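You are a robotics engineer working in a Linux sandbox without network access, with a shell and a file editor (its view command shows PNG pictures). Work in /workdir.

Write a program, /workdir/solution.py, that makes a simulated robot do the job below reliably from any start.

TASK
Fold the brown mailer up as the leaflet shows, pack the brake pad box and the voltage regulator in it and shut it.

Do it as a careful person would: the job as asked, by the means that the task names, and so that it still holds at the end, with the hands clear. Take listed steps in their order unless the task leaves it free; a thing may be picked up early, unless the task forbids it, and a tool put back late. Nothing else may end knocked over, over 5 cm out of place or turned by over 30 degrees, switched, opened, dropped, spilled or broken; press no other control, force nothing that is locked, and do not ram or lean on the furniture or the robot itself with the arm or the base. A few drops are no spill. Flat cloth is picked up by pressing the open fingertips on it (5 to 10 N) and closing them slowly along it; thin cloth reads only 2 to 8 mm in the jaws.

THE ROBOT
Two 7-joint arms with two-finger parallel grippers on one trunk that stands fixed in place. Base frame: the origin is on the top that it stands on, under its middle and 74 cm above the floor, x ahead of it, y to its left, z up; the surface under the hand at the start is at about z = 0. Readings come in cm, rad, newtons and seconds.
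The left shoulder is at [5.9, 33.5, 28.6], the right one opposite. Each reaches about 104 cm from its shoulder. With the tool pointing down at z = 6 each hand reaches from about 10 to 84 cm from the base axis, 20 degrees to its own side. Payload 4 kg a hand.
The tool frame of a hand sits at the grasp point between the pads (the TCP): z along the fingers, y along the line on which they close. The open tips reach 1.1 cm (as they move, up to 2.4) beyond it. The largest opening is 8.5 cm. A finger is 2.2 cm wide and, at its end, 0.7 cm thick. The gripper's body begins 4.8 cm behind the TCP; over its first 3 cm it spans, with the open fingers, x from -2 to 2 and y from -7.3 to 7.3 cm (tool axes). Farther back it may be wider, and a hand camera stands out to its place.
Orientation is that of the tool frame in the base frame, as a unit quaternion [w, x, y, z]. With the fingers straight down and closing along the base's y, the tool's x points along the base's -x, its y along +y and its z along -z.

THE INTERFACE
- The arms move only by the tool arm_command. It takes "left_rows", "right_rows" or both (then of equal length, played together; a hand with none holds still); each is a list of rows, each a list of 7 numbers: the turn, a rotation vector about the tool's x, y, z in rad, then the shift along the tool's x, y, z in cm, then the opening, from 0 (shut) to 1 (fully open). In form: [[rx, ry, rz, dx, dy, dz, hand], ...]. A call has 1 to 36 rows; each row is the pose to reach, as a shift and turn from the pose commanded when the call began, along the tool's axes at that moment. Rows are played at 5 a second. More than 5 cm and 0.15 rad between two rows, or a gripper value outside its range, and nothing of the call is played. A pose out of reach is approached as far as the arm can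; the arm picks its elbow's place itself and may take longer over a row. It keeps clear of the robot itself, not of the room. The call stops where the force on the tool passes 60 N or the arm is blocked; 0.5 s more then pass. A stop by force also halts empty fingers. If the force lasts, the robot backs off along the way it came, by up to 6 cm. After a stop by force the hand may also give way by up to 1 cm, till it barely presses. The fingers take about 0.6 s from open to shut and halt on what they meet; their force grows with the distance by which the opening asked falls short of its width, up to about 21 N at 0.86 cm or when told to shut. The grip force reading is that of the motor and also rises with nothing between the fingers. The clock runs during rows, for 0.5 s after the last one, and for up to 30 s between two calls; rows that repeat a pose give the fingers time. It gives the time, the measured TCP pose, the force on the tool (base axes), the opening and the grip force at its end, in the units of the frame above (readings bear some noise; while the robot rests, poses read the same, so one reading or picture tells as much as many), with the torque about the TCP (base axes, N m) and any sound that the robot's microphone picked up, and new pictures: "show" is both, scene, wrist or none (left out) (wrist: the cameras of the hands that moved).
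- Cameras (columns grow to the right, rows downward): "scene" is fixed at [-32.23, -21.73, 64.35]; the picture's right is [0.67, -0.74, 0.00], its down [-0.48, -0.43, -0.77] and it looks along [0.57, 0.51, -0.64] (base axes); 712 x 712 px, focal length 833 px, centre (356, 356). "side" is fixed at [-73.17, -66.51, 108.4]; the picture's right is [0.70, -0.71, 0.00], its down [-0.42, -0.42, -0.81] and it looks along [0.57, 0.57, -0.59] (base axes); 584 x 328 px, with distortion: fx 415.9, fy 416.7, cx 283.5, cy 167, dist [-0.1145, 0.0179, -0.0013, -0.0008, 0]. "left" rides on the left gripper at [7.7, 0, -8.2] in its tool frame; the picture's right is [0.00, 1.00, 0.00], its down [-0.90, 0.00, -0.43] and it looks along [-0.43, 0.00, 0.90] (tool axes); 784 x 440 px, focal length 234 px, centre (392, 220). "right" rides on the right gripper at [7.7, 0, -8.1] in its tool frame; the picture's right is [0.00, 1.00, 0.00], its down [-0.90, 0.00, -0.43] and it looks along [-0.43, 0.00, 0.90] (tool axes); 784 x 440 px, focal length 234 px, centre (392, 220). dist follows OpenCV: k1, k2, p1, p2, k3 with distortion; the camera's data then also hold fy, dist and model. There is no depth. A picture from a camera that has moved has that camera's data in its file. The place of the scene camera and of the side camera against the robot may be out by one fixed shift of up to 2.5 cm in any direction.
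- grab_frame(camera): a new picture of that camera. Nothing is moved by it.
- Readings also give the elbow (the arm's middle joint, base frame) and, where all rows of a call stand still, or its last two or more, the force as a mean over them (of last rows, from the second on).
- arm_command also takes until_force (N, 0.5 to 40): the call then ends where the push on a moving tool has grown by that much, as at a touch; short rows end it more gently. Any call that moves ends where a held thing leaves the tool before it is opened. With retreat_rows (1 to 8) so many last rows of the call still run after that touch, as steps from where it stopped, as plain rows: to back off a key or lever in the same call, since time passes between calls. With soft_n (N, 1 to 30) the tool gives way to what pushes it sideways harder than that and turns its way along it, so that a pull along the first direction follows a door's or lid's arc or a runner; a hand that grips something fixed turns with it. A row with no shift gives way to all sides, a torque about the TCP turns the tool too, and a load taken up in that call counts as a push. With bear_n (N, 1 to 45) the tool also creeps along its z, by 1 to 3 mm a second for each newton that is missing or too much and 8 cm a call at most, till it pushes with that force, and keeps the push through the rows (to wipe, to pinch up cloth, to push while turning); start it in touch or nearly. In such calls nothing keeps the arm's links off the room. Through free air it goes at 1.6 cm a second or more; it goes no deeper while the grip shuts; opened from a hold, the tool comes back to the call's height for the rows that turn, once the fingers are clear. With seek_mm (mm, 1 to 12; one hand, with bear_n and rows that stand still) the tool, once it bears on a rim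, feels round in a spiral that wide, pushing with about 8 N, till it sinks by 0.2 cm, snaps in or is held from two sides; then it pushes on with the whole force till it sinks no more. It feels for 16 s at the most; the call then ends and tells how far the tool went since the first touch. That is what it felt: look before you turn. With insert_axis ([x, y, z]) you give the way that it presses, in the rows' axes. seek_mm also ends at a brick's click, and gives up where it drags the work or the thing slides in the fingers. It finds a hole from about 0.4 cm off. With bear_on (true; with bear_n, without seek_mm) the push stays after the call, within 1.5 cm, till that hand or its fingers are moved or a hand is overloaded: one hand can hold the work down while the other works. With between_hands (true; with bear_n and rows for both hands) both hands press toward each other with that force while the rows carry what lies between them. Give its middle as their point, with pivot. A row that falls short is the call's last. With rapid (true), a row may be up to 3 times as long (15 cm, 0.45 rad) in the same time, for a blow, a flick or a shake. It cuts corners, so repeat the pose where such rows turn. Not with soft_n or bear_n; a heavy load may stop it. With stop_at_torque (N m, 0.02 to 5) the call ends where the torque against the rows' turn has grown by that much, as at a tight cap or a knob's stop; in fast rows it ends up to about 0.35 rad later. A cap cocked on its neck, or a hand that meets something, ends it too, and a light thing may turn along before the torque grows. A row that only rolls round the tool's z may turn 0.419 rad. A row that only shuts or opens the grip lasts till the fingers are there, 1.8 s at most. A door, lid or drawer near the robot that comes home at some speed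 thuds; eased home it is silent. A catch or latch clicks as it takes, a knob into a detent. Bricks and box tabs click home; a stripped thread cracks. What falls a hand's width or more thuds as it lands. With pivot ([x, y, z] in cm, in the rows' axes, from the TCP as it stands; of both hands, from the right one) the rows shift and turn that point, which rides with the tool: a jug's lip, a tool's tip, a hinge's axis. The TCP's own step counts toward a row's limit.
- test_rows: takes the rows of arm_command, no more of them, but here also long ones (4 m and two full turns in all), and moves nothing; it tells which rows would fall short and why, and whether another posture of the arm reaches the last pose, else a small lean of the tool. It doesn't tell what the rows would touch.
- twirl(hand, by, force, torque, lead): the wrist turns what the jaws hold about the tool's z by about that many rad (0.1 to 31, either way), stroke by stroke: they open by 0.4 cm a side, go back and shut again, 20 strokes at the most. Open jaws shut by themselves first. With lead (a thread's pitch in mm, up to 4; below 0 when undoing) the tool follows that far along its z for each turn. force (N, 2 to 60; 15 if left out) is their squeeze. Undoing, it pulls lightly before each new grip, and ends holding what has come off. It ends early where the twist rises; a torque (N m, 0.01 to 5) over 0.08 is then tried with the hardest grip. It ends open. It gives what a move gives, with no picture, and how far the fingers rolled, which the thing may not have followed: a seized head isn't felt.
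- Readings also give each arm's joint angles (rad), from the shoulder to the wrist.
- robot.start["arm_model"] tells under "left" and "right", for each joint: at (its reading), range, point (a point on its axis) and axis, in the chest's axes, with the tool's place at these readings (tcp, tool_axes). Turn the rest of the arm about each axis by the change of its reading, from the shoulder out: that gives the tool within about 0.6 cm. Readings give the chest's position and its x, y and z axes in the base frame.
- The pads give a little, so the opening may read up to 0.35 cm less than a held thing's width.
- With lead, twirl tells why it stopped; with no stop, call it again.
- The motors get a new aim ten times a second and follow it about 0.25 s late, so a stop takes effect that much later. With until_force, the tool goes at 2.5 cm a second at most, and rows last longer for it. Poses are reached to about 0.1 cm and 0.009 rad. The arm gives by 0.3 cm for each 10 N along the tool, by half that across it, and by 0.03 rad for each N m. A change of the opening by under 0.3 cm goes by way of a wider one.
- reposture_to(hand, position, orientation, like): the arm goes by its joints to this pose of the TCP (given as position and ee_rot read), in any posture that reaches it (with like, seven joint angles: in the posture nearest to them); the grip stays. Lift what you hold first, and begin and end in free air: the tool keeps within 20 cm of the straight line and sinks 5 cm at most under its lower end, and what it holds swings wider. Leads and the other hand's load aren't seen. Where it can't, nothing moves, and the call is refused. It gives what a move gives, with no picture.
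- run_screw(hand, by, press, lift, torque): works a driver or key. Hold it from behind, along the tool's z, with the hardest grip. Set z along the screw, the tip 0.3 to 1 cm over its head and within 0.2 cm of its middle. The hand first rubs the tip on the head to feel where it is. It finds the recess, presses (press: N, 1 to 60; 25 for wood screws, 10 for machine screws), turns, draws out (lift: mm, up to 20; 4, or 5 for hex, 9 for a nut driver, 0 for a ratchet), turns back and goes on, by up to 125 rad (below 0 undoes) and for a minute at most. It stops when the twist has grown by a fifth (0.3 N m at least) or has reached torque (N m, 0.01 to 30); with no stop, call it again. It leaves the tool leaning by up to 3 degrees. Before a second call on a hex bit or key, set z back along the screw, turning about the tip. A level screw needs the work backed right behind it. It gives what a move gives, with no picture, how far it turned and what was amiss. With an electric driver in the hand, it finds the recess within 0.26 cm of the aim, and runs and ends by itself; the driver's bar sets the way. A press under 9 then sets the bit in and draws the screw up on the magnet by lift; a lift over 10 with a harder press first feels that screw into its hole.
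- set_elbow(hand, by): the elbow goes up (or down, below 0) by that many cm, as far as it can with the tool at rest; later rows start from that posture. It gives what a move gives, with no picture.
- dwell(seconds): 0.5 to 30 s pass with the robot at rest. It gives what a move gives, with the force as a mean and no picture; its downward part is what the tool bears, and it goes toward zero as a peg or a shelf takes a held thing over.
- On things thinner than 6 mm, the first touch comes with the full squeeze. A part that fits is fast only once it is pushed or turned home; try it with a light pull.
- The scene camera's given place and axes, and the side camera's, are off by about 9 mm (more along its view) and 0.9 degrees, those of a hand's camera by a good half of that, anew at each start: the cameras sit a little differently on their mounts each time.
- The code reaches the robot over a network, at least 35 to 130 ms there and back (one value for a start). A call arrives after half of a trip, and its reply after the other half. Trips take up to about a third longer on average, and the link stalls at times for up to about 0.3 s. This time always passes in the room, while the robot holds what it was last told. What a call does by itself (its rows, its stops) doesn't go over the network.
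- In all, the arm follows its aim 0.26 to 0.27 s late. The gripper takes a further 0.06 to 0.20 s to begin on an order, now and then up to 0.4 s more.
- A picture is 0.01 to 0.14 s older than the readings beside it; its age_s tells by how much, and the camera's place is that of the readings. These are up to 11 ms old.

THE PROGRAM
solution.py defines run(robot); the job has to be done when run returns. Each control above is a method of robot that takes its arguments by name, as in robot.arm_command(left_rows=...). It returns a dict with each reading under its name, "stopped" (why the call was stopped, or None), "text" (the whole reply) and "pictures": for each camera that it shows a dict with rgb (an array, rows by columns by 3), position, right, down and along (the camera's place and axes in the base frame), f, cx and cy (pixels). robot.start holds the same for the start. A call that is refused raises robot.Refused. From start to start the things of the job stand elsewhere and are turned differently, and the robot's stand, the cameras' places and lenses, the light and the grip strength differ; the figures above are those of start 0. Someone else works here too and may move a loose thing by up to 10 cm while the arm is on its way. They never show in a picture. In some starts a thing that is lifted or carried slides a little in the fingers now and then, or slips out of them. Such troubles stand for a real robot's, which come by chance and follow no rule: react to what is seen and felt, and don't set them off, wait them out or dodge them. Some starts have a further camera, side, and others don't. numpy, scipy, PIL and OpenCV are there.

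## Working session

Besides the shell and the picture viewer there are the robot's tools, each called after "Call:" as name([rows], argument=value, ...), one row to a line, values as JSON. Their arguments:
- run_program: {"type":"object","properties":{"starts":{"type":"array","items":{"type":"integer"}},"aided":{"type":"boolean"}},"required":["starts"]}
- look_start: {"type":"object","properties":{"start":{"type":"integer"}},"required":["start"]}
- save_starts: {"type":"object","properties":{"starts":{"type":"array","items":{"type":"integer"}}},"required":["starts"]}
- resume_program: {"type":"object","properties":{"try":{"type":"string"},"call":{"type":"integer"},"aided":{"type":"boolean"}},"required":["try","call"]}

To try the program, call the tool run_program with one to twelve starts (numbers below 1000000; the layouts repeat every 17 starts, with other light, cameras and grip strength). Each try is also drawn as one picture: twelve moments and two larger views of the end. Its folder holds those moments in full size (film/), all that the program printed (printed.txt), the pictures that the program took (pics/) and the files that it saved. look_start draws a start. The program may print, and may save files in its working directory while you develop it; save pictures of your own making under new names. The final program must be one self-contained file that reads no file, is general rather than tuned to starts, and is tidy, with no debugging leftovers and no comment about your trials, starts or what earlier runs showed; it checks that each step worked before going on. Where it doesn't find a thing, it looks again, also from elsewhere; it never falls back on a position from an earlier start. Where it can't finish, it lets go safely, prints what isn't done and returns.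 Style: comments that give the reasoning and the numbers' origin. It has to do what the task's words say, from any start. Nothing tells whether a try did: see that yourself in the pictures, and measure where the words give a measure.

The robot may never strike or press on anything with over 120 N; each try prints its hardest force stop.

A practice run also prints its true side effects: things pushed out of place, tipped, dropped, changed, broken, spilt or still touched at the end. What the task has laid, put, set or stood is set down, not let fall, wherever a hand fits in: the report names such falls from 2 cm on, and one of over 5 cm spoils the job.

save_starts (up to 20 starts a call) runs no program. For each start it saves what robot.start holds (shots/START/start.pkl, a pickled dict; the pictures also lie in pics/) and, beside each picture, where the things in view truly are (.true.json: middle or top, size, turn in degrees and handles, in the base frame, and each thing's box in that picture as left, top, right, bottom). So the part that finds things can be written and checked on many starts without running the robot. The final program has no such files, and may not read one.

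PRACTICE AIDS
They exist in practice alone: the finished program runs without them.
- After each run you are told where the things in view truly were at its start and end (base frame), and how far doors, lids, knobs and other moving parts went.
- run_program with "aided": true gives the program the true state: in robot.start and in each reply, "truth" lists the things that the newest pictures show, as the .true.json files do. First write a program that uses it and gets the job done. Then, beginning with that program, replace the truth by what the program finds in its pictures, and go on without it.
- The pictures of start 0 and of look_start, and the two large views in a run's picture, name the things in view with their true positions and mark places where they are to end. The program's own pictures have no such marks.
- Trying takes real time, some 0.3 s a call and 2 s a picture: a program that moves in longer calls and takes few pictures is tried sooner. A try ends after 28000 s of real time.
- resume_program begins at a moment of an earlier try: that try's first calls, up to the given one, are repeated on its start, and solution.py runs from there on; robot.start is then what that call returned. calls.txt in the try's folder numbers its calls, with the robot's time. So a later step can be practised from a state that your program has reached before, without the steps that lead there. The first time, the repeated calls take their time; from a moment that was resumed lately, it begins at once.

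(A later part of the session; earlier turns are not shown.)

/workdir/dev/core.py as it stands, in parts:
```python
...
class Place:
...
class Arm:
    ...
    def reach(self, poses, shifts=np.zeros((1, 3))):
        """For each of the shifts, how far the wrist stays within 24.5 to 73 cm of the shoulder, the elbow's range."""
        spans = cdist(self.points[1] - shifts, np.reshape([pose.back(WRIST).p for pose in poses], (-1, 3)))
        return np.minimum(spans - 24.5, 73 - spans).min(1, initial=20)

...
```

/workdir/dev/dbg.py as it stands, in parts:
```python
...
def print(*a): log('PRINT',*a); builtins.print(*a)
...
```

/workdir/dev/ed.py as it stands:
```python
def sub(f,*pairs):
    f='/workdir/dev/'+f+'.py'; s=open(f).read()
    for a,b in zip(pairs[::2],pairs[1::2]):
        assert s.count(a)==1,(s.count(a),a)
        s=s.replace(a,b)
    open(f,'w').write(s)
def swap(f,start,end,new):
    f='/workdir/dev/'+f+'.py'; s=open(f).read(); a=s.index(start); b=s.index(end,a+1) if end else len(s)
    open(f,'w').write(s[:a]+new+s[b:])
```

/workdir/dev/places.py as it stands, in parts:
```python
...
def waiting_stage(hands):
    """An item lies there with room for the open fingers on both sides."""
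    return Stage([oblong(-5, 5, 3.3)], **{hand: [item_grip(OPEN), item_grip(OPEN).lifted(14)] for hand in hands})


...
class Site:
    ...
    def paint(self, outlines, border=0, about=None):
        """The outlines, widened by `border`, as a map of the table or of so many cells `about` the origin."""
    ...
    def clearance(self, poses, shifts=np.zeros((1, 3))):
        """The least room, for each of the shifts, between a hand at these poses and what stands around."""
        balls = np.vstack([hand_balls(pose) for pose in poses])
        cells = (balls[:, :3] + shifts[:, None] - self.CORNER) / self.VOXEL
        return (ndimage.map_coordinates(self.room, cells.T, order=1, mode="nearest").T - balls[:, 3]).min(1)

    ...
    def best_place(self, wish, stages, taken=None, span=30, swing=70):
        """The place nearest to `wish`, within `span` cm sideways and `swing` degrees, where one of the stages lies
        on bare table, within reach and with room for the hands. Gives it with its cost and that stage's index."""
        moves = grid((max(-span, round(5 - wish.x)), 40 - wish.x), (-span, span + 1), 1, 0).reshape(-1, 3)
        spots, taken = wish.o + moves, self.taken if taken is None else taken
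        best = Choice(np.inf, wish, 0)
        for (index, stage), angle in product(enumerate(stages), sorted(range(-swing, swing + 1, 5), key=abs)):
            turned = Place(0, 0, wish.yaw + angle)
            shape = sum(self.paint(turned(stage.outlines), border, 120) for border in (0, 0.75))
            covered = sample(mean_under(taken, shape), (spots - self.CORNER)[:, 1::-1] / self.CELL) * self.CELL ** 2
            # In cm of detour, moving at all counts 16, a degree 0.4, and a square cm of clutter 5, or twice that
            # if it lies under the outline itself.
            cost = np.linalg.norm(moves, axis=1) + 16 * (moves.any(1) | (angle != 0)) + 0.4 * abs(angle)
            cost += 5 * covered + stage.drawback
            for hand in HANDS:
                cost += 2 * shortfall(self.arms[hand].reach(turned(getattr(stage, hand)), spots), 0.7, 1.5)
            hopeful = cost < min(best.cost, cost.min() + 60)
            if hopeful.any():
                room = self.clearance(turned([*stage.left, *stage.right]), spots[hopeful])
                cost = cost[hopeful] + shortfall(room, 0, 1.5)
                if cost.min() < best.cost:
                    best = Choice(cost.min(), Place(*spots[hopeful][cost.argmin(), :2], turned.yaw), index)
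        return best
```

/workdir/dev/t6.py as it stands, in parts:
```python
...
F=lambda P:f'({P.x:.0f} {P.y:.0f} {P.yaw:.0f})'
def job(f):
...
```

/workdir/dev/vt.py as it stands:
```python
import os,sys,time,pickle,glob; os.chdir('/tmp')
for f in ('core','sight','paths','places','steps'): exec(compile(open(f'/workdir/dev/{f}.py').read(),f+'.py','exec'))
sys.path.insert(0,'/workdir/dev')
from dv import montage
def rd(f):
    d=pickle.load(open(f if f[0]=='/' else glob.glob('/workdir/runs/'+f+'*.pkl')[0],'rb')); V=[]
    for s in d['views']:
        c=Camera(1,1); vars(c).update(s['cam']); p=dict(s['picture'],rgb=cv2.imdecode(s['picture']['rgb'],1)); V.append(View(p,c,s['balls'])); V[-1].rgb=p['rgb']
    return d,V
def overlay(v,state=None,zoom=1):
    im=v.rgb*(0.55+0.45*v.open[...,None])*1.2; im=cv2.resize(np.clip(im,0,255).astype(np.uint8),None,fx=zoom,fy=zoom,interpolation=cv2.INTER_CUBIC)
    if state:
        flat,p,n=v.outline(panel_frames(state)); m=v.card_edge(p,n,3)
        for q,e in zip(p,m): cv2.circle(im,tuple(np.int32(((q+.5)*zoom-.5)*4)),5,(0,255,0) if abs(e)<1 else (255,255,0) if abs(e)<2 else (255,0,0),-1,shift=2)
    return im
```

View /tmp/v.png

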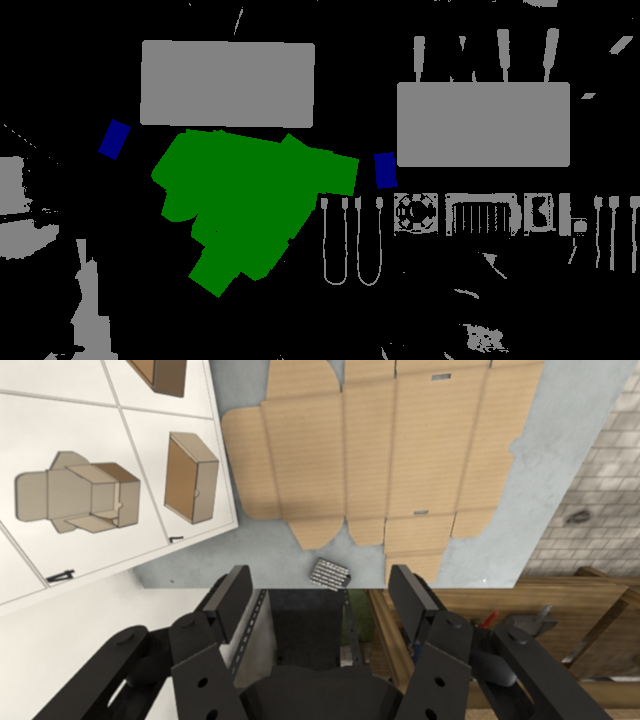

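```bash
cd /workdir/dev; cat > /tmp/e.py <<'EOF'
from ed import *
sub('places','40 - wish.x)','48 - wish.x)')
EOF
PYTHONPATH=. python3 /tmp/e.py; (python3 t6.py '060_start2' 060_start19 060_start53 060_start38 060_start33 > /tmp/a.txt &  python3 t6.py '059_start*' > /tmp/b.txt; wait); cat /tmp/a.txt /tmp/b.txt; grep -h SURVEY ../runs/059_start*/log.txt | sed 's/.*places//'; cat mock.py | cut -c1-200 | head -70
```

```text
19 (16 54 5) (10 53 5) 1 | (20 36 55) (32 34 5) (34 30 10) (32 36 -10) (30 36 0) (33 32 -10) (30 27 -10) (30 29 -10) 1 (30 29 98)r(47 8 0)r (29 73 155)l(42 71 160)l 67 50 121 32
2 (16 54 5) (10 53 5) 1 | (20 36 55) (32 34 5) (35 30 5) (32 36 -10) (31 36 0) (33 34 -10) (30 27 -10) (30 29 -10) 1 (30 29 98)r(31 4 5)r (29 73 155)l(41 71 155)l 55 45 51 30
33 (8 16 14) (8 16 14) 0 | (11 18 0) (28 18 0) (29 16 5) (24 19 0) 0 (27 -2 12)r(35 -22 0)r (22 37 -36)l(35 -12 0)r 7 29 -0 486
38 (10 17 -2) (10 17 -2) 0 | (11 18 0) (28 18 0) (24 19 0) 0 (33 -4 -15)r(31 -20 0)r (19 45 132)l(34 -12 0)r 20 25 14 43
53 (16 54 5) (10 53 5) 1 | (20 36 55) (32 36 5) (34 30 10) (32 36 -10) (31 36 0) (33 34 -10) (30 28 -15) 1 (30 29 98)r(47 8 0)r (29 73 155)l(41 71 155)l 66 50 93 31
19 (16 54 5) (10 53 5) 1 | (20 36 55) (32 36 5) (34 30 10) (32 36 -10) (33 34 -10) (30 27 -10) (30 29 -10) 1 (30 29 98)r(47 8 0)r (29 73 155)l(42 71 160)l 66 49 91 32
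2 (16 54 5) (11 52 5) 1 | (20 36 50) (32 34 5) (35 32 5) (32 36 -10) (31 36 0) (33 34 -10) (30 27 -10) (30 29 -10) (32 21 -10) 1 (30 29 98)r(31 4 5)r (29 73 155)l(47 8 0)r 41 45 46 31
33 (8 16 14) (8 16 14) 0 | (11 18 0) (28 18 0) (29 16 5) (24 19 0) 0 (27 -2 12)r(35 -22 0)r (22 37 -36)l(35 -12 0)r 7 29 0 486
34 (8 16 15) (8 16 15) 0 | (11 18 0) (28 18 0) (24 19 0) 0 (32 4 8)r(31 -20 0)r (26 47 -15)l(34 -12 0)r 20 31 14 89
35 (14 13 11) (9 13 11) 0 | (11 18 0) (28 18 0) (24 19 0) 0 (29 -4 -26)r(34 -22 0)r (32 39 150)l(34 -12 0)r 3 25 14 441
36 (16 54 5) (10 51 5) 1 | (20 36 55) (32 36 5) (35 30 5) (32 36 -10) (33 34 -10) (28 29 -15) 1 (30 29 98)r(47 8 0)r (29 73 155)l(42 71 160)l 58 45 90 33
37 (14 16 -19) (14 16 -19) 0 | (11 18 0) (28 18 0) (24 19 0) 0 (20 -4 72)r(34 -22 0)r (41 39 47)l(34 -12 0)r 3 30 14 22
38 (10 17 -2) (10 17 -2) 0 | (11 18 0) (28 18 0) (24 19 0) 0 (33 -4 -15)r(31 -20 0)r (19 45 132)l(34 -12 0)r 20 25 14 41
39 (6 18 3) (6 18 3) 0 | (11 18 0) (28 18 0) (24 19 0) 0 (22 -6 5)r(34 -22 0)r (23 37 -102)l(34 -12 0)r 3 26 14 502
40 (13 16 4) (9 17 4) 0 | (11 18 0) (28 18 0) (24 19 0) 0 (31 -2 -40)r(34 -22 0)r (19 42 27)l(34 -12 0)r 3 27 14 306
41 (9 15 -1) (9 15 -1) 0 | (11 18 0) (28 18 0) (24 19 0) 0 (27 -3 -22)r(34 -22 0)r (27 44 151)l(34 -12 0)r 3 27 14 322
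42 (10 17 26) (10 17 26) 0 | (11 18 0) (28 18 0) (24 19 0) 0 (32 -1 85)r(34 -22 0)r (31 38 -52)l(34 -12 0)r 3 24 14 461
 (21.0 39.5 55) (33.3 35.5 0) (36.3 29.5 0) (32.3 34.5 -10) (34.3 34.5 10) (33.3 33.5 -10) (25.5 29.0 -10) (23.5 30.0 -10) (26.5 36.0 -10) 1 (30.1 31.1 279)>(31.3 4.5 5)r (29.6 73.1 155)>(39.6 71.1 155)l
 (20.0 36.5 50) (32.3 34.5 5) (35.3 31.5 5) (33.3 34.5 -10) (31.3 34.5 0) (33.3 32.5 -10) (26.5 29.0 -10) (28.5 31.0 -10) 1 (30.5 28.5 278)>(31.3 3.5 5)r (29.5 72.9 155)>(39.5 70.9 155)l
 (11.0 17.5 0) (28.3 17.5 0) (29.3 16.5 5) (24.5 19.0 0) 0 (27.2 -1.5 193)>(35.3 -22.5 0)r (21.8 36.8 323)>(35.3 -12.5 0)r
 (11.0 17.5 0) (28.3 17.5 0) (24.5 19.0 0) 0 (32.0 4.8 188)>(34.3 -21.5 0)r (25.9 46.6 345)>(34.3 -11.5 0)r
 (11.0 17.5 0) (28.3 17.5 0) (24.5 19.0 0) 0 (28.8 -4.4 334)>(34.3 -21.5 0)r (32.6 38.2 149)>(34.3 -11.5 0)r
 (20.0 38.5 60) (33.3 35.5 0) (36.3 29.5 0) (32.3 35.5 -10) (34.3 33.5 10) (33.3 32.5 -10) (25.5 29.0 -10) (23.5 30.0 -10) (26.5 36.0 -10) 1 (30.0 31.1 278)>(30.3 3.5 30)r (29.6 73.0 155)>(39.6 71.0 155)l
 (11.0 17.5 0) (28.3 17.5 0) (24.5 19.0 0) 0 (20.5 -4.5 252)>(34.3 -21.5 0)r (40.2 38.4 48)>(34.3 -11.5 0)r
 (11.0 17.5 0) (28.3 17.5 0) (24.5 19.0 0) 0 (33.1 -3.5 345)>(32.3 -20.5 0)r (19.1 43.8 311)>(34.3 -11.5 0)r
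 (11.0 17.5 0) (28.3 17.5 0) (24.5 19.0 0) 0 (22.5 -6.0 185)>(34.3 -21.5 0)r (23.2 37.9 258)>(34.3 -11.5 0)r
 (11.0 17.5 0) (28.3 17.5 0) (24.5 19.0 0) 0 (30.9 -2.2 320)>(34.3 -21.5 0)r (18.1 41.1 27)>(34.3 -11.5 0)r
 (11.0 17.5 0) (28.3 17.5 0) (24.5 19.0 0) 0 (26.9 -3.1 339)>(34.3 -21.5 0)r (27.0 44.1 152)>(34.3 -11.5 0)r
 (11.0 17.5 0) (28.3 17.5 0) (24.5 19.0 0) 0 (32.0 -0.8 266)>(34.3 -21.5 0)r (29.6 38.1 309)>(34.3 -11.5 0)r
"""Offline dry run: python3 mock.py RUN : IK room and clearances."""
__name__='x'; exec(open('/workdir/dev/t6.py').read()); import inspect
def hand(g):
    S=[]; t=tip_length(g)
    def seg(n,a,b,r,k):
        for p in np.linspace(a,b,k): S.append((n,p[0],p[1],-p[2],r))
    for s in (1,-1):
        for x in (-.7,.7):
            seg('finger',(x,s*(g/2+.4),-t+.4),(x,s*(g/2+.8),-t+3.4),.42,5)
            seg('link',(x,s*(g/2+2.3),-t+4),(x,s*(5.4+.13*g),6+.13*g),.85,5)
            seg('link',(1.7*x,s*(g/2+.8),-t+4.8),(1.7*x,s*1.3,7.5),.75,4)
            seg('link',(x,s*(5.4+.13*g),6+.13*g),(x,s*3.2,8),.85,3)
        seg('vision',(5,s*3,15.4),(6.7,s*3.1,15.4),1.5,2); seg('vision',(5,s,15.4),(6.7,s,15.4),1.5,2)
        seg('block',(-4.3,s*.9,8.6),(-4.3,s*.9,11.4),1.15,3)
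    seg('camera',(8.6,0,9.4),(8.6,0,9.4),1.9,1); seg('camera',(4,0,11.5),(7,0,10.3),.9,3)
    seg('body',(0,0,11),(0,0,27),3.9,7)
    return [s[0] for s in S],np.array([s[1:] for s in S])
class Mock:
    class Refused(Exception): pass
    def __init__(s,n,stands=()):
        s.start=pickle.load(open(f'/workdir/shots/{n}/start.pkl','rb')); s.stands=stands; st=s.start
        s.arm={h:Arm(st['arm_model'][h],st['chest position']) for h in ('left','right')}
        s.q={h:np.array(st[h+'_joint angles']) for h in s.arm}; s.p={}; s.t=0; s.calls=0
        for h in s.arm:
            w,x,y,z=st[h+'_ee_rot']; s.p[h]=Pose(st[h+'_position'],Rot.from_quat([x,y,z,w]).as_matrix(),8.5)
        F=[('mastfoot',(0,0,z),5.5) for z in (3,6,9)]+[('bracket',(x,0,14),3.5) for x in (-8,-4,0,3.5)]+[('mast',p,2.6) for p in np.linspace((-3,0,16),(-17,0,75),20)]
        F+=[('base',(6,y,z),4.7) for y in (33.3,-33.3) for z in range(2,30,3)]
        s.fn=[f[0] for f in F]; s.F=np.array([[*f[1],f[2]] for f in F]); s.worst={}; s.held={}
    def body(s,h):
        n,S=hand(s.p[h].gap); S[:,:3]=S[:,:3]@s.p[h].R.T+s.p[h].p
        P=s.arm[h].forward(s.q[h][None])[2][0]
        A=np.c_[np.linspace(P[5],P[3],8),np.full(8,4.8)]
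        return n+['forearm']*8,np.vstack([S,A])
    def note(s,k,d,lim,txt=''):
        if d<lim and d<s.worst.get(k,(99,))[0]: s.worst[k]=(d,txt)
    def check(s,moved):
        B={h:s.body(h) for h in s.arm}
        (a,A),(b,C)=B['left'],B['right']
        D=cdist(A[:,:3],C[:,:3])-A[:,3:]-C[:,3]; i,j=np.unravel_index(D.argmin(),D.shape); s.note('hands',D[i,j],1.5,a[i]+'/'+b[j])
        for h in moved:
            n,A=B[h]; k=np.array([x!='finger' for x in n]); at=str(s.p[h].p.round())
            z=np.where(k,A[:,2]-A[:,3],9); s.note(h+' table',z.min(),1.3,n[z.argmin()]+at)
            for S in s.stands:
                x,y,z=S.local(A[:,:3]).T; d=np.max([z*.469-(x-.5)*.883,abs(y)-21,z-27],0)-A[:,3]; s.note(h+' stand',d.min(),.5,n[d.argmin()]+at)
            d=66-A[:,0]-A[:,3]; s.note(h+' wall',d.min(),1,n[d.argmin()]+at)
            D=cdist(A[:,:3],s.F[:,:3])-A[:,3:]-s.F[:,3]; i,j=np.unravel_index(D.argmin(),D.shape); s.note(h+' robot',D[i,j],2,n[i]+'/'+s.fn[j]+at)
    def reply(s,stopped=None):
        s.calls+=1
        if s.worst:
            st=[f'{f.function}:{f.lineno}' for f in inspect.stack() if f.filename in('steps.py','core.py') and f.function not in('move','move_both','shift','play')]
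            print(s.calls,'<'.join(st[:3]),'|','; '.join(f'{k} {v[0]:.2f} {v[1]}' for k,v in s.worst.items())); s.worst={}
        r=dict(s.start,stopped=stopped,time=round(s.t,1),text='')
        for h in s.arm:
            x,y,z,w=Rot.from_matrix(s.p[h].R).as_quat()
            r.update({h+'_position':s.p[h].p.tolist(),h+'_ee_rot':[w,x,y,z],h+'_gripper_width':max(s.held.get(h,.27),s.p[h].gap),h+'_joint angles':s.q[h].tolist(),h+'_ft_force':[0,0,0]})
        return r
    def arm_command(s,left_rows=None,right_rows=None,until_force=None,bear_n=None,**o):
        rows={h:r for h,r in (('left',left_rows),('right',right_rows)) if r}; a=dict(s.p); n=len(next(iter(rows.values())))
        for i in range(n):
            for h,R in rows.items():
                r=R[i]; p=s.p[h]=Pose(a[h].p+a[h].R@r[3:6],a[h].R@Rot.from_rotvec(r[:3]).as_matrix(),r[6]*8.5)
                q,miss=s.arm[h].solve(s.q[h][None],p.p,p.R,4); s.q[h]=q[0]; L=s.arm[h].limits
                s.note(h+' IK',(np.minimum(q[0]-L[:,0],L[:,1]-q[0])*[1,1,1,3,1,1,1]).min()-20*miss[0],.12,str(q[0].round(1))+str(p.p.round()))
            s.check(rows); s.t+=.2
        s.t+=.7
        return s.reply()
    def reposture_to(s,hand,position,orientation,like):
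        w,x,y,z=orientation; s.p[hand]=Pose(position,Rot.from_quat([x,y,z,w]).as_matrix(),s.p[hand].gap); s.q[hand]=np.array(like); s.check([hand]); s.t+=5
        return s.reply()
    def grab_frame(s,camera): return s.reply()
```

```bash
cd /workdir/dev; cat > /tmp/q.py <<'EOF'
__name__='x'; exec(open('/workdir/dev/t6.py').read())
s,J=job(glob.glob(f'/workdir/runs/060_start2/survey*.pkl')[0]); S=J.site
g=waiting_stage(['right'])
for P in [Place(31,4,5),Place(47,8,0),Place(45,10,0),Place(42,10,0),Place(44,9,45),Place(44,9,-45),Place(42,9,90)]:
    cov=(S.paint(P(g.outlines),.75)*S.taken).sum()/16
    print(F(P),cov,' '.join('%.0f/%.1f'%(J.bot.arm['right'].reach([p])[0],S.clearance([p])[0]) for p in P(g.right)))
EOF
python3 /tmp/q.py; sed -n 70,120p mock.py | cut -c1-220
```

```text
(31 4 5) 1.8125 20/2.0 20/7.3
(47 8 0) 0.0 15/-0.4 13/-0.4
(45 10 0) 0.0 15/1.6 13/1.6
(42 10 0) 0.0 17/1.6 15/1.6
(44 9 45) 0.0 16/-0.1 14/2.0
(44 9 -45) 0.0 16/2.0 14/2.2
(42 9 90) 0.0 17/-2.5 15/1.8
    def grab_frame(s,camera): return s.reply()
    def dwell(s,seconds): return s.reply()

f=sorted(glob.glob(f'/workdir/runs/{sys.argv[1]}/survey*.pkl'))[-1]; n,J=job(f)
m=Mock(n%17,J.stands); J.bot.io=m; J.bot.now=m.reply()
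print(F(J.box),{k:F(v) for k,v in J.places.items()},*[F(i.place)+J.fetching_hand(i)[0]+F(i.spot)+i.hand[0] for i in J.items])
def require(*a): pass
Job.view=Job.look=lambda *a:None
def spot(self,item,hand): m.held={hand:item.width}
Job.spot_item=spot; Job.seat=lambda *a:0
for h in HANDS: J.bot.park(h)
for name,step,_ in J.steps()[1:]:
    print('--',name); m.held={}; step()
print('calls',m.calls,'time',round(m.t))
```

```bash
cd /workdir/dev; cat > /tmp/e.py <<'EOF'
from ed import *
sub('places','48 - wish.x)','52 - wish.x)')
EOF
PYTHONPATH=. python3 /tmp/e.py; (python3 t6.py '060_start2' 060_start19 060_start53 059_start2 059_start36 > /tmp/a.txt &  python3 mock.py 060_start19 | grep -v 'catch_edge\|lift_edge\|table\|IK 0\.' | cut -c1-200 > /tmp/b.txt; wait); cat /tmp/a.txt /tmp/b.txt
```

```text
2 (16 54 5) (11 52 5) 1 | (20 36 50) (32 34 5) (35 32 5) (32 36 -10) (31 36 0) (33 34 -10) (30 27 -10) (30 29 -10) (32 21 -10) 1 (30 29 98)r(50 10 0)r (29 73 155)l(31 4 5)r 35 40 37 31
36 (16 54 5) (10 51 5) 1 | (20 36 55) (32 36 5) (35 30 5) (32 36 -10) (33 34 -10) (28 29 -15) 1 (30 29 98)r(50 10 0)r (29 73 155)l(42 71 160)l 35 40 90 33
19 (16 54 5) (10 53 5) 1 | (20 36 55) (32 34 5) (34 30 10) (32 36 -10) (30 36 0) (33 32 -10) (30 27 -10) (30 29 -10) 1 (30 29 98)r(50 10 0)r (29 73 155)l(42 71 160)l 36 40 157 32
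2 (16 54 5) (10 53 5) 1 | (20 36 55) (32 34 5) (35 30 5) (32 36 -10) (31 36 0) (33 34 -10) (30 27 -10) (30 29 -10) 1 (30 29 98)r(50 10 0)r (29 73 155)l(41 71 155)l 35 41 51 30
53 (16 54 5) (10 53 5) 1 | (20 36 55) (32 36 5) (34 30 10) (32 36 -10) (31 36 0) (33 34 -10) (30 28 -15) 1 (30 29 98)r(50 10 0)r (29 73 155)l(41 71 155)l 36 40 93 31
(16 54 5) {'lifting': '(20 36 55)', 'doubling': '(32 34 5)', 'front': '(34 30 10)', 'right ears': '(32 36 -10)', 'left ears': '(30 36 0)', 'left wall': '(30 36 0)', 'right wall': '(33 32 -10)', 'shutt
-- set the brake pad box aside
-- set the voltage regulator aside
-- fold up the back wall
27 travel:360<approach:301<drag_to:352 | right IK -7.69 [ 1.2  1.3  0.   0.  -0.3  1.4 -2.7][29. 50. 24.]
98 raise_flap:435<catch_tuck:444<back_wall:490 | hands 1.09 camera/link
118 travel:360<back_wall:521 | right stand -0.01 body[39. 10. 12.]
120 back_wall:523 | right stand -0.71 camera[36. 32.  7.]
121 back_wall:525 | right stand -0.57 camera[36. 32.  7.]
122 back_wall:525 | right stand -0.06 camera[35. 32.  7.]
123 back_wall:525 | right stand 0.33 camera[34. 32.  4.]
124 back_wall:525 | right stand 0.03 camera[33. 32.  3.]
125 back_wall:525 | right stand -0.09 camera[33. 32.  3.]
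126 back_wall:526 | right stand -0.85 camera[37. 32.  8.]
127 back_wall:528 | right stand -0.33 camera[37. 32.  9.]
-- fold up the front wall
207 front_wall:546 | hands 0.87 link/link
208 front_wall:548 | hands -1.59 link/link
209 front_wall:549 | hands -1.59 link/link
210 front_wall:550 | hands 1.37 vision/link
-- fold in the right front ear
213 park:320<release:328<slide_to:374 | left IK -0.12 [-1.1  0.2 -0.6  1.9  0.1  1.1  3.1][35. 53. 24.]
-- fold in the right back ear
-- fold in the left front ear
-- fold in the left back ear
-- roll over the left side wall
-- roll over the right side wall
426 side_wall:589 | right stand 0.41 body[33. 13.  2.]
-- pack the brake pad box
-- pack the voltage regulator
-- shut the lid
495 double_over:558<wings:637<shut:685 | left stand 0.48 body[40. 42. 12.]
501 double_over:558<wings:643<shut:685 | right stand 0.06 link[34.  8. 12.]
515 close_lid:660<shut:686 | hands 1.24 link/link
516 close_lid:662<shut:686 | hands 1.28 link/link
calls 541 time 1492
```

```bash
cd /workdir/dev; grep -h "front_wall:1610" ../runs/060_start*/log.txt | cut -c1-200; grep -h "leant\|hardest" ../runs/060_start{33,38,4?}/log.txt | head; ./L s19 55:157 | grep -v "catch_edge\|park:" | cut -c1-170 | tail -52
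```

```text
  202 front_wall:1610 R [33.8 30 3.8] err[-0.27 0.11 1.86] F[-11 -12 29] w0.00   |  F=161 lFe=-77 rFe=-77
  207 front_wall:1610 R [32.7 30.7 3.8] err[-0.25 0.04 1.85] F[-12 -16 29] w0.00   | box 34.7 33.1 8 F=161 lFe=-78 rFe=-78
  145 front_wall:1610 R [26.3 15.5 3.8] err[-0.34 0.06 1.84] F[-10 -10 37] w0.00   |  F=161 lFe=-78 rFe=-78
  151 front_wall:1610 R [25 15.8 3.8] err[-0.4 0.05 1.8 ] F[-9 -10 36] w0.01   | box 27.5 17.8 0 F=161 lFe=-78 rFe=-78
  151 front_wall:1610 R [25 15.5 3.8] err[-0.36 0.12 1.83] F[-9 -9 36] w0.01   |  F=161 lFe=-78 rFe=-78
  158 front_wall:1610 R [25.1 15.8 3.8] err[-0.37 0.09 1.82] F[-11 -10 35] w0.00   | box 27.6 17.9 -0 F=161 lFe=-78 rFe=-78
  157 front_wall:1610 R [25.2 15.5 3.8] err[-0.35 0.07 1.83] F[-9 -9 37] w0.00   |  F=161 lFe=-78 rFe=-78
  171 front_wall:1610 R [24.6 15.4 3.8] err[-0.47 0.09 1.78] F[-9 -10 38] w0.00   |  F=161 lFe=-78 rFe=-78
  151 front_wall:1610 R [25.3 16.1 3.8] err[-0.41 0.1 1.79] F[-9 -10 37] w0.01   |  F=161 lFe=-78 rFe=-78
  149 front_wall:1610 R [25.3 15.3 3.8] err[-0.46 0.04 1.78] F[-11 -11 38] w0.00   |  F=161 lFe=-78 rFe=-78
  146 front_wall:1610 R [25 15.6 3.8] err[-0.26 0.07 1.85] F[-9 -11 36] w0.00   |  F=161 lFe=-78 rFe=-78
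  193 front_wall:1610 R [33.4 29.9 3.8] err[-0.3 0.01 1.87] F[-11 -13 27] w0.00   | box 35.5 32.3 7 F=161 lFe=-77 rFe=-77 rBe=-15
STEP 55 fold up the back wall 150.9 380
 60 LOOK q[0.95] 16.2 53.8 5 ERR 0.04 0.04 -0.24
 62 bear:1377 R [29.1 50.2 2.2] w8.50
 63 bear:1379 R [29.2 50.5 1.8] err[0.09 0.21 -0.39] F[-1 -4 10] w8.50 | box 16.3 53.9 5
 64 drag:1397 R [24 48.3 1.7] err[0.54 0.28 -0.16] F[5 3 12] w8.50 | box 12.9 52.5 4
 65 lift:300 R [23.4 47.8 2.2] err[-0.63 -0.49 -1.44] rot0.03 w8.50 | box 12.6 52.3 3
 69 LOOK q[1.0] 12.6 52.4 3 ERR 0.02 0.11 -0.08
 75 LOOK q[0.95] 12.6 52.4 3 ERR 0.01 0.12 -0.15
 77 bear:1377 R [25.4 48.5 2.2] w8.50
 78 bear:1379 R [25.5 49 1.7] err[0.18 0.49 -0.41] F[-1 -7 18] w8.50 | box 12.7 52.7 3
 84 LOOK q[0.9] 12.7 52.7 3 ERR 0.04 -0.01 -0.29
 93 lift_edge:1478 L [36 53.6 5.4] w5.06
 100 lift_edge:1478 L [36 53.7 5.3] w5.03 | T=4
 108 lift_edge:1478 L [36.2 53.7 5.3] err[0.48 0.12 0.02] F[9 1 2] w5.21 | T=36
 109 lift_edge:1482 L [38 53.8 2.8] w5.03 | T=14
 110 raise_flap:1497 L [37.9 54.1 2.5] w5.03
 111 raise_flap:1498 L [35.8 53.9 4.7] err[0.37 -0 0.04] F[6 -1 2] w5.17 | T=41
 112 catch_tuck:1510 L [33.2 53.8 6 ] err[0.3 0.03 0.13] F[6 -1 2] w5.11 | T=76
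 113 catch_tuck:1512 L [35.6 54 4.9] F[5 1 0] w0.30 | T=70
 114 lift:300 R [25.3 48.8 1.8] err[-0.2 -0.13 -1.92] F[-1 3 6] w8.50 | box 12.3 52.5 4
 115 lift:300 R [25.4 48.6 3 ] err[-0.17 -0.42 -2.69] w8.50 | box 12.2 52.8 4
 116 catch_tuck:1515 R [21.6 35.6 4 ] err[-0.02 0.05 0.25] w8.50
 117 catch_tuck:1516 L [34 59.1 5 ] w0.28 | box 20.3 40.4 55
 120 LOOK q[0.86] 20.3 40.5 55 ERR 0.00 0.07 17.92
 121 bear:1377 R [20.8 35.5 2.2] w8.50
 122 bear:1379 R [21 35.7 1.6] err[0.12 0.19 -0.48] F[-1 -8 20] w8.50
 123 back_wall:1556 L [25.4 47.5 20.8] F[4 -1 -2] w0.33 | box 20.3 40.7 55 B=69 L=9 T=22
 124 lift:300 R [20.8 36 1.6] err[-0.13 0.29 -0.89] F[-0 2 12] w8.50
 125 lift:300 R [20.8 35.7 1.7] err[-0.17 0.01 -1.67] F[-2 1 4] w8.50 | box 20.0 40.5 55 tilt 1
 126 lift:300 R [20.8 35.4 2.2] err[-0.14 -0.25 -2.06] w8.50 | box 18.9 39.1 55 tilt 3 F=2 B=59 T=30
 127 back_wall:1561 R [20.9 35.6 2 ] w8.50 | box 18.9 39.2 55 tilt 3 L=7
 128 back_wall:1563 L [42.8 35.5 20.9] F[-2 -1 -5] w0.32 R [29.7 32 2.5] err[0.27 -0.02 0.45] F[2 -1 5] w8.50 | box 31.9 36.0 -0 tilt 7 F=6 B=54 T=39
 129 bear:1377 R [29.7 31.9 2.6] err[0.26 -0.06 0.33] F[2 1 3] w8.50
 130 bear:1379 R [30 32 2] err[0.57 0.04 -0.17] rot0.03 F[1 -3 16] w8.50 | box 32.0 36.1 -0 tilt 3 F=3 B=59 T=36
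 133 LOOK q[0.55, 0.55] 31.9 35.9 -1 B=59 ERR -0.08 -0.17 -38.30
 134 back_wall:1571 L [30.6 35.9 20.3] F[3 -4 -3] w0.32 | box 32.0 36.2 -0 F=0 B=109 T=-19
 135 back_wall:1576 L [30.7 35.9 20.3] F[1 -3 1] w0.32
 136 lift:300 R [29.5 32 2.2] err[-0.52 -0.08 -1.79] rot0.03 w8.50 | box 31.8 36.3 -0
 137 back_wall:1582 R [33.5 7.9 10.2] err[0.27 0.03 0.06] rot0.03 w0.00 | box 31.8 36.3 -1
 141 back_wall:1585 L [25.9 36 17.4] F[0 -1 3] w0.27 | box 32.0 36.3 -1 B=129 L=5 T=-39
 142 back_wall:1586 R [35.8 33.2 7.5] w0.00 | box 31.9 36.3 -1
 143 back_wall:1588 L [26.1 36 17.5] F[-2 1 3] w0.27 R [34.9 33.1 6.9] F[3 0 -0] w0.00 | box 32.0 36.3 -1 L=1
 144 back_wall:1588 L [25.7 36 17 ] err[-0.2 -0 0.09] F[-4 1 3] w0.27 R [34.2 33.1 6.2] err[0.61 -0.02 0.66] F[6 -2 8] w0.00 | B=139 L=-10 T=-36 lBe=-4 rBe=-5
 145 back_wall:1588 L [26 36 17] err[-0.46 -0.01 0.2 ] F[-8 0 6] w0.27 R [33.9 33.1 5.6] err[0.96 0.01 1.37] F[9 -3 13] w0.00 | B=145 L=-20 T=-32 lBe=-16 rBe=-16
 146 back_wall:1588 L [26.6 36 17 ] err[-0.57 0.03 0.56] F[-11 1 18] w0.32 R [33.6 33.2 5 ] err[0.98 0.07 1.95] F[8 -6 22] w0.00 | B=151 L=-32 T=-27 lBe=-30 rBe=-30
 147 back_wall:1588 L [26.8 36 16.9] err[-0.43 0.01 0.56] F[-10 -1 17] w0.32 R [33.4 33.2 4.6] err[0.82 0.1 1.91] F[6 -6 22] w0.00 | B=154 L=-38 T=-24 lBe=-42 rBe=-42
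 148 back_wall:1589 L [28.2 36.1 18.9] F[-2 -1 3] w0.31 R [36 33 7.6] w0.00 | box 32.0 36.4 -1 B=131 L=-14 lBe=-20 rBe=-20
 149 back_wall:1591 R [35.9 11 12.1] w0.00 | box 32.1 36.4 -1
 150 back_wall:1592 L [43 35.8 20.6] F[1 1 4] w0.31 | box 32.2 36.3 -1 B=85 L=-17 T=6
 151 let_go:1409 L [43.7 35.8 23.2] w3.49 | box 32.5 36.2 -1 L=-15
 156 LOOK q[0.92] 32.5 36.3 -1 B=87 L=-23 ERR -0.04 0.11 -1.02 B+3 L-8
STEP 156 fold up the front wall 364.1 754
```

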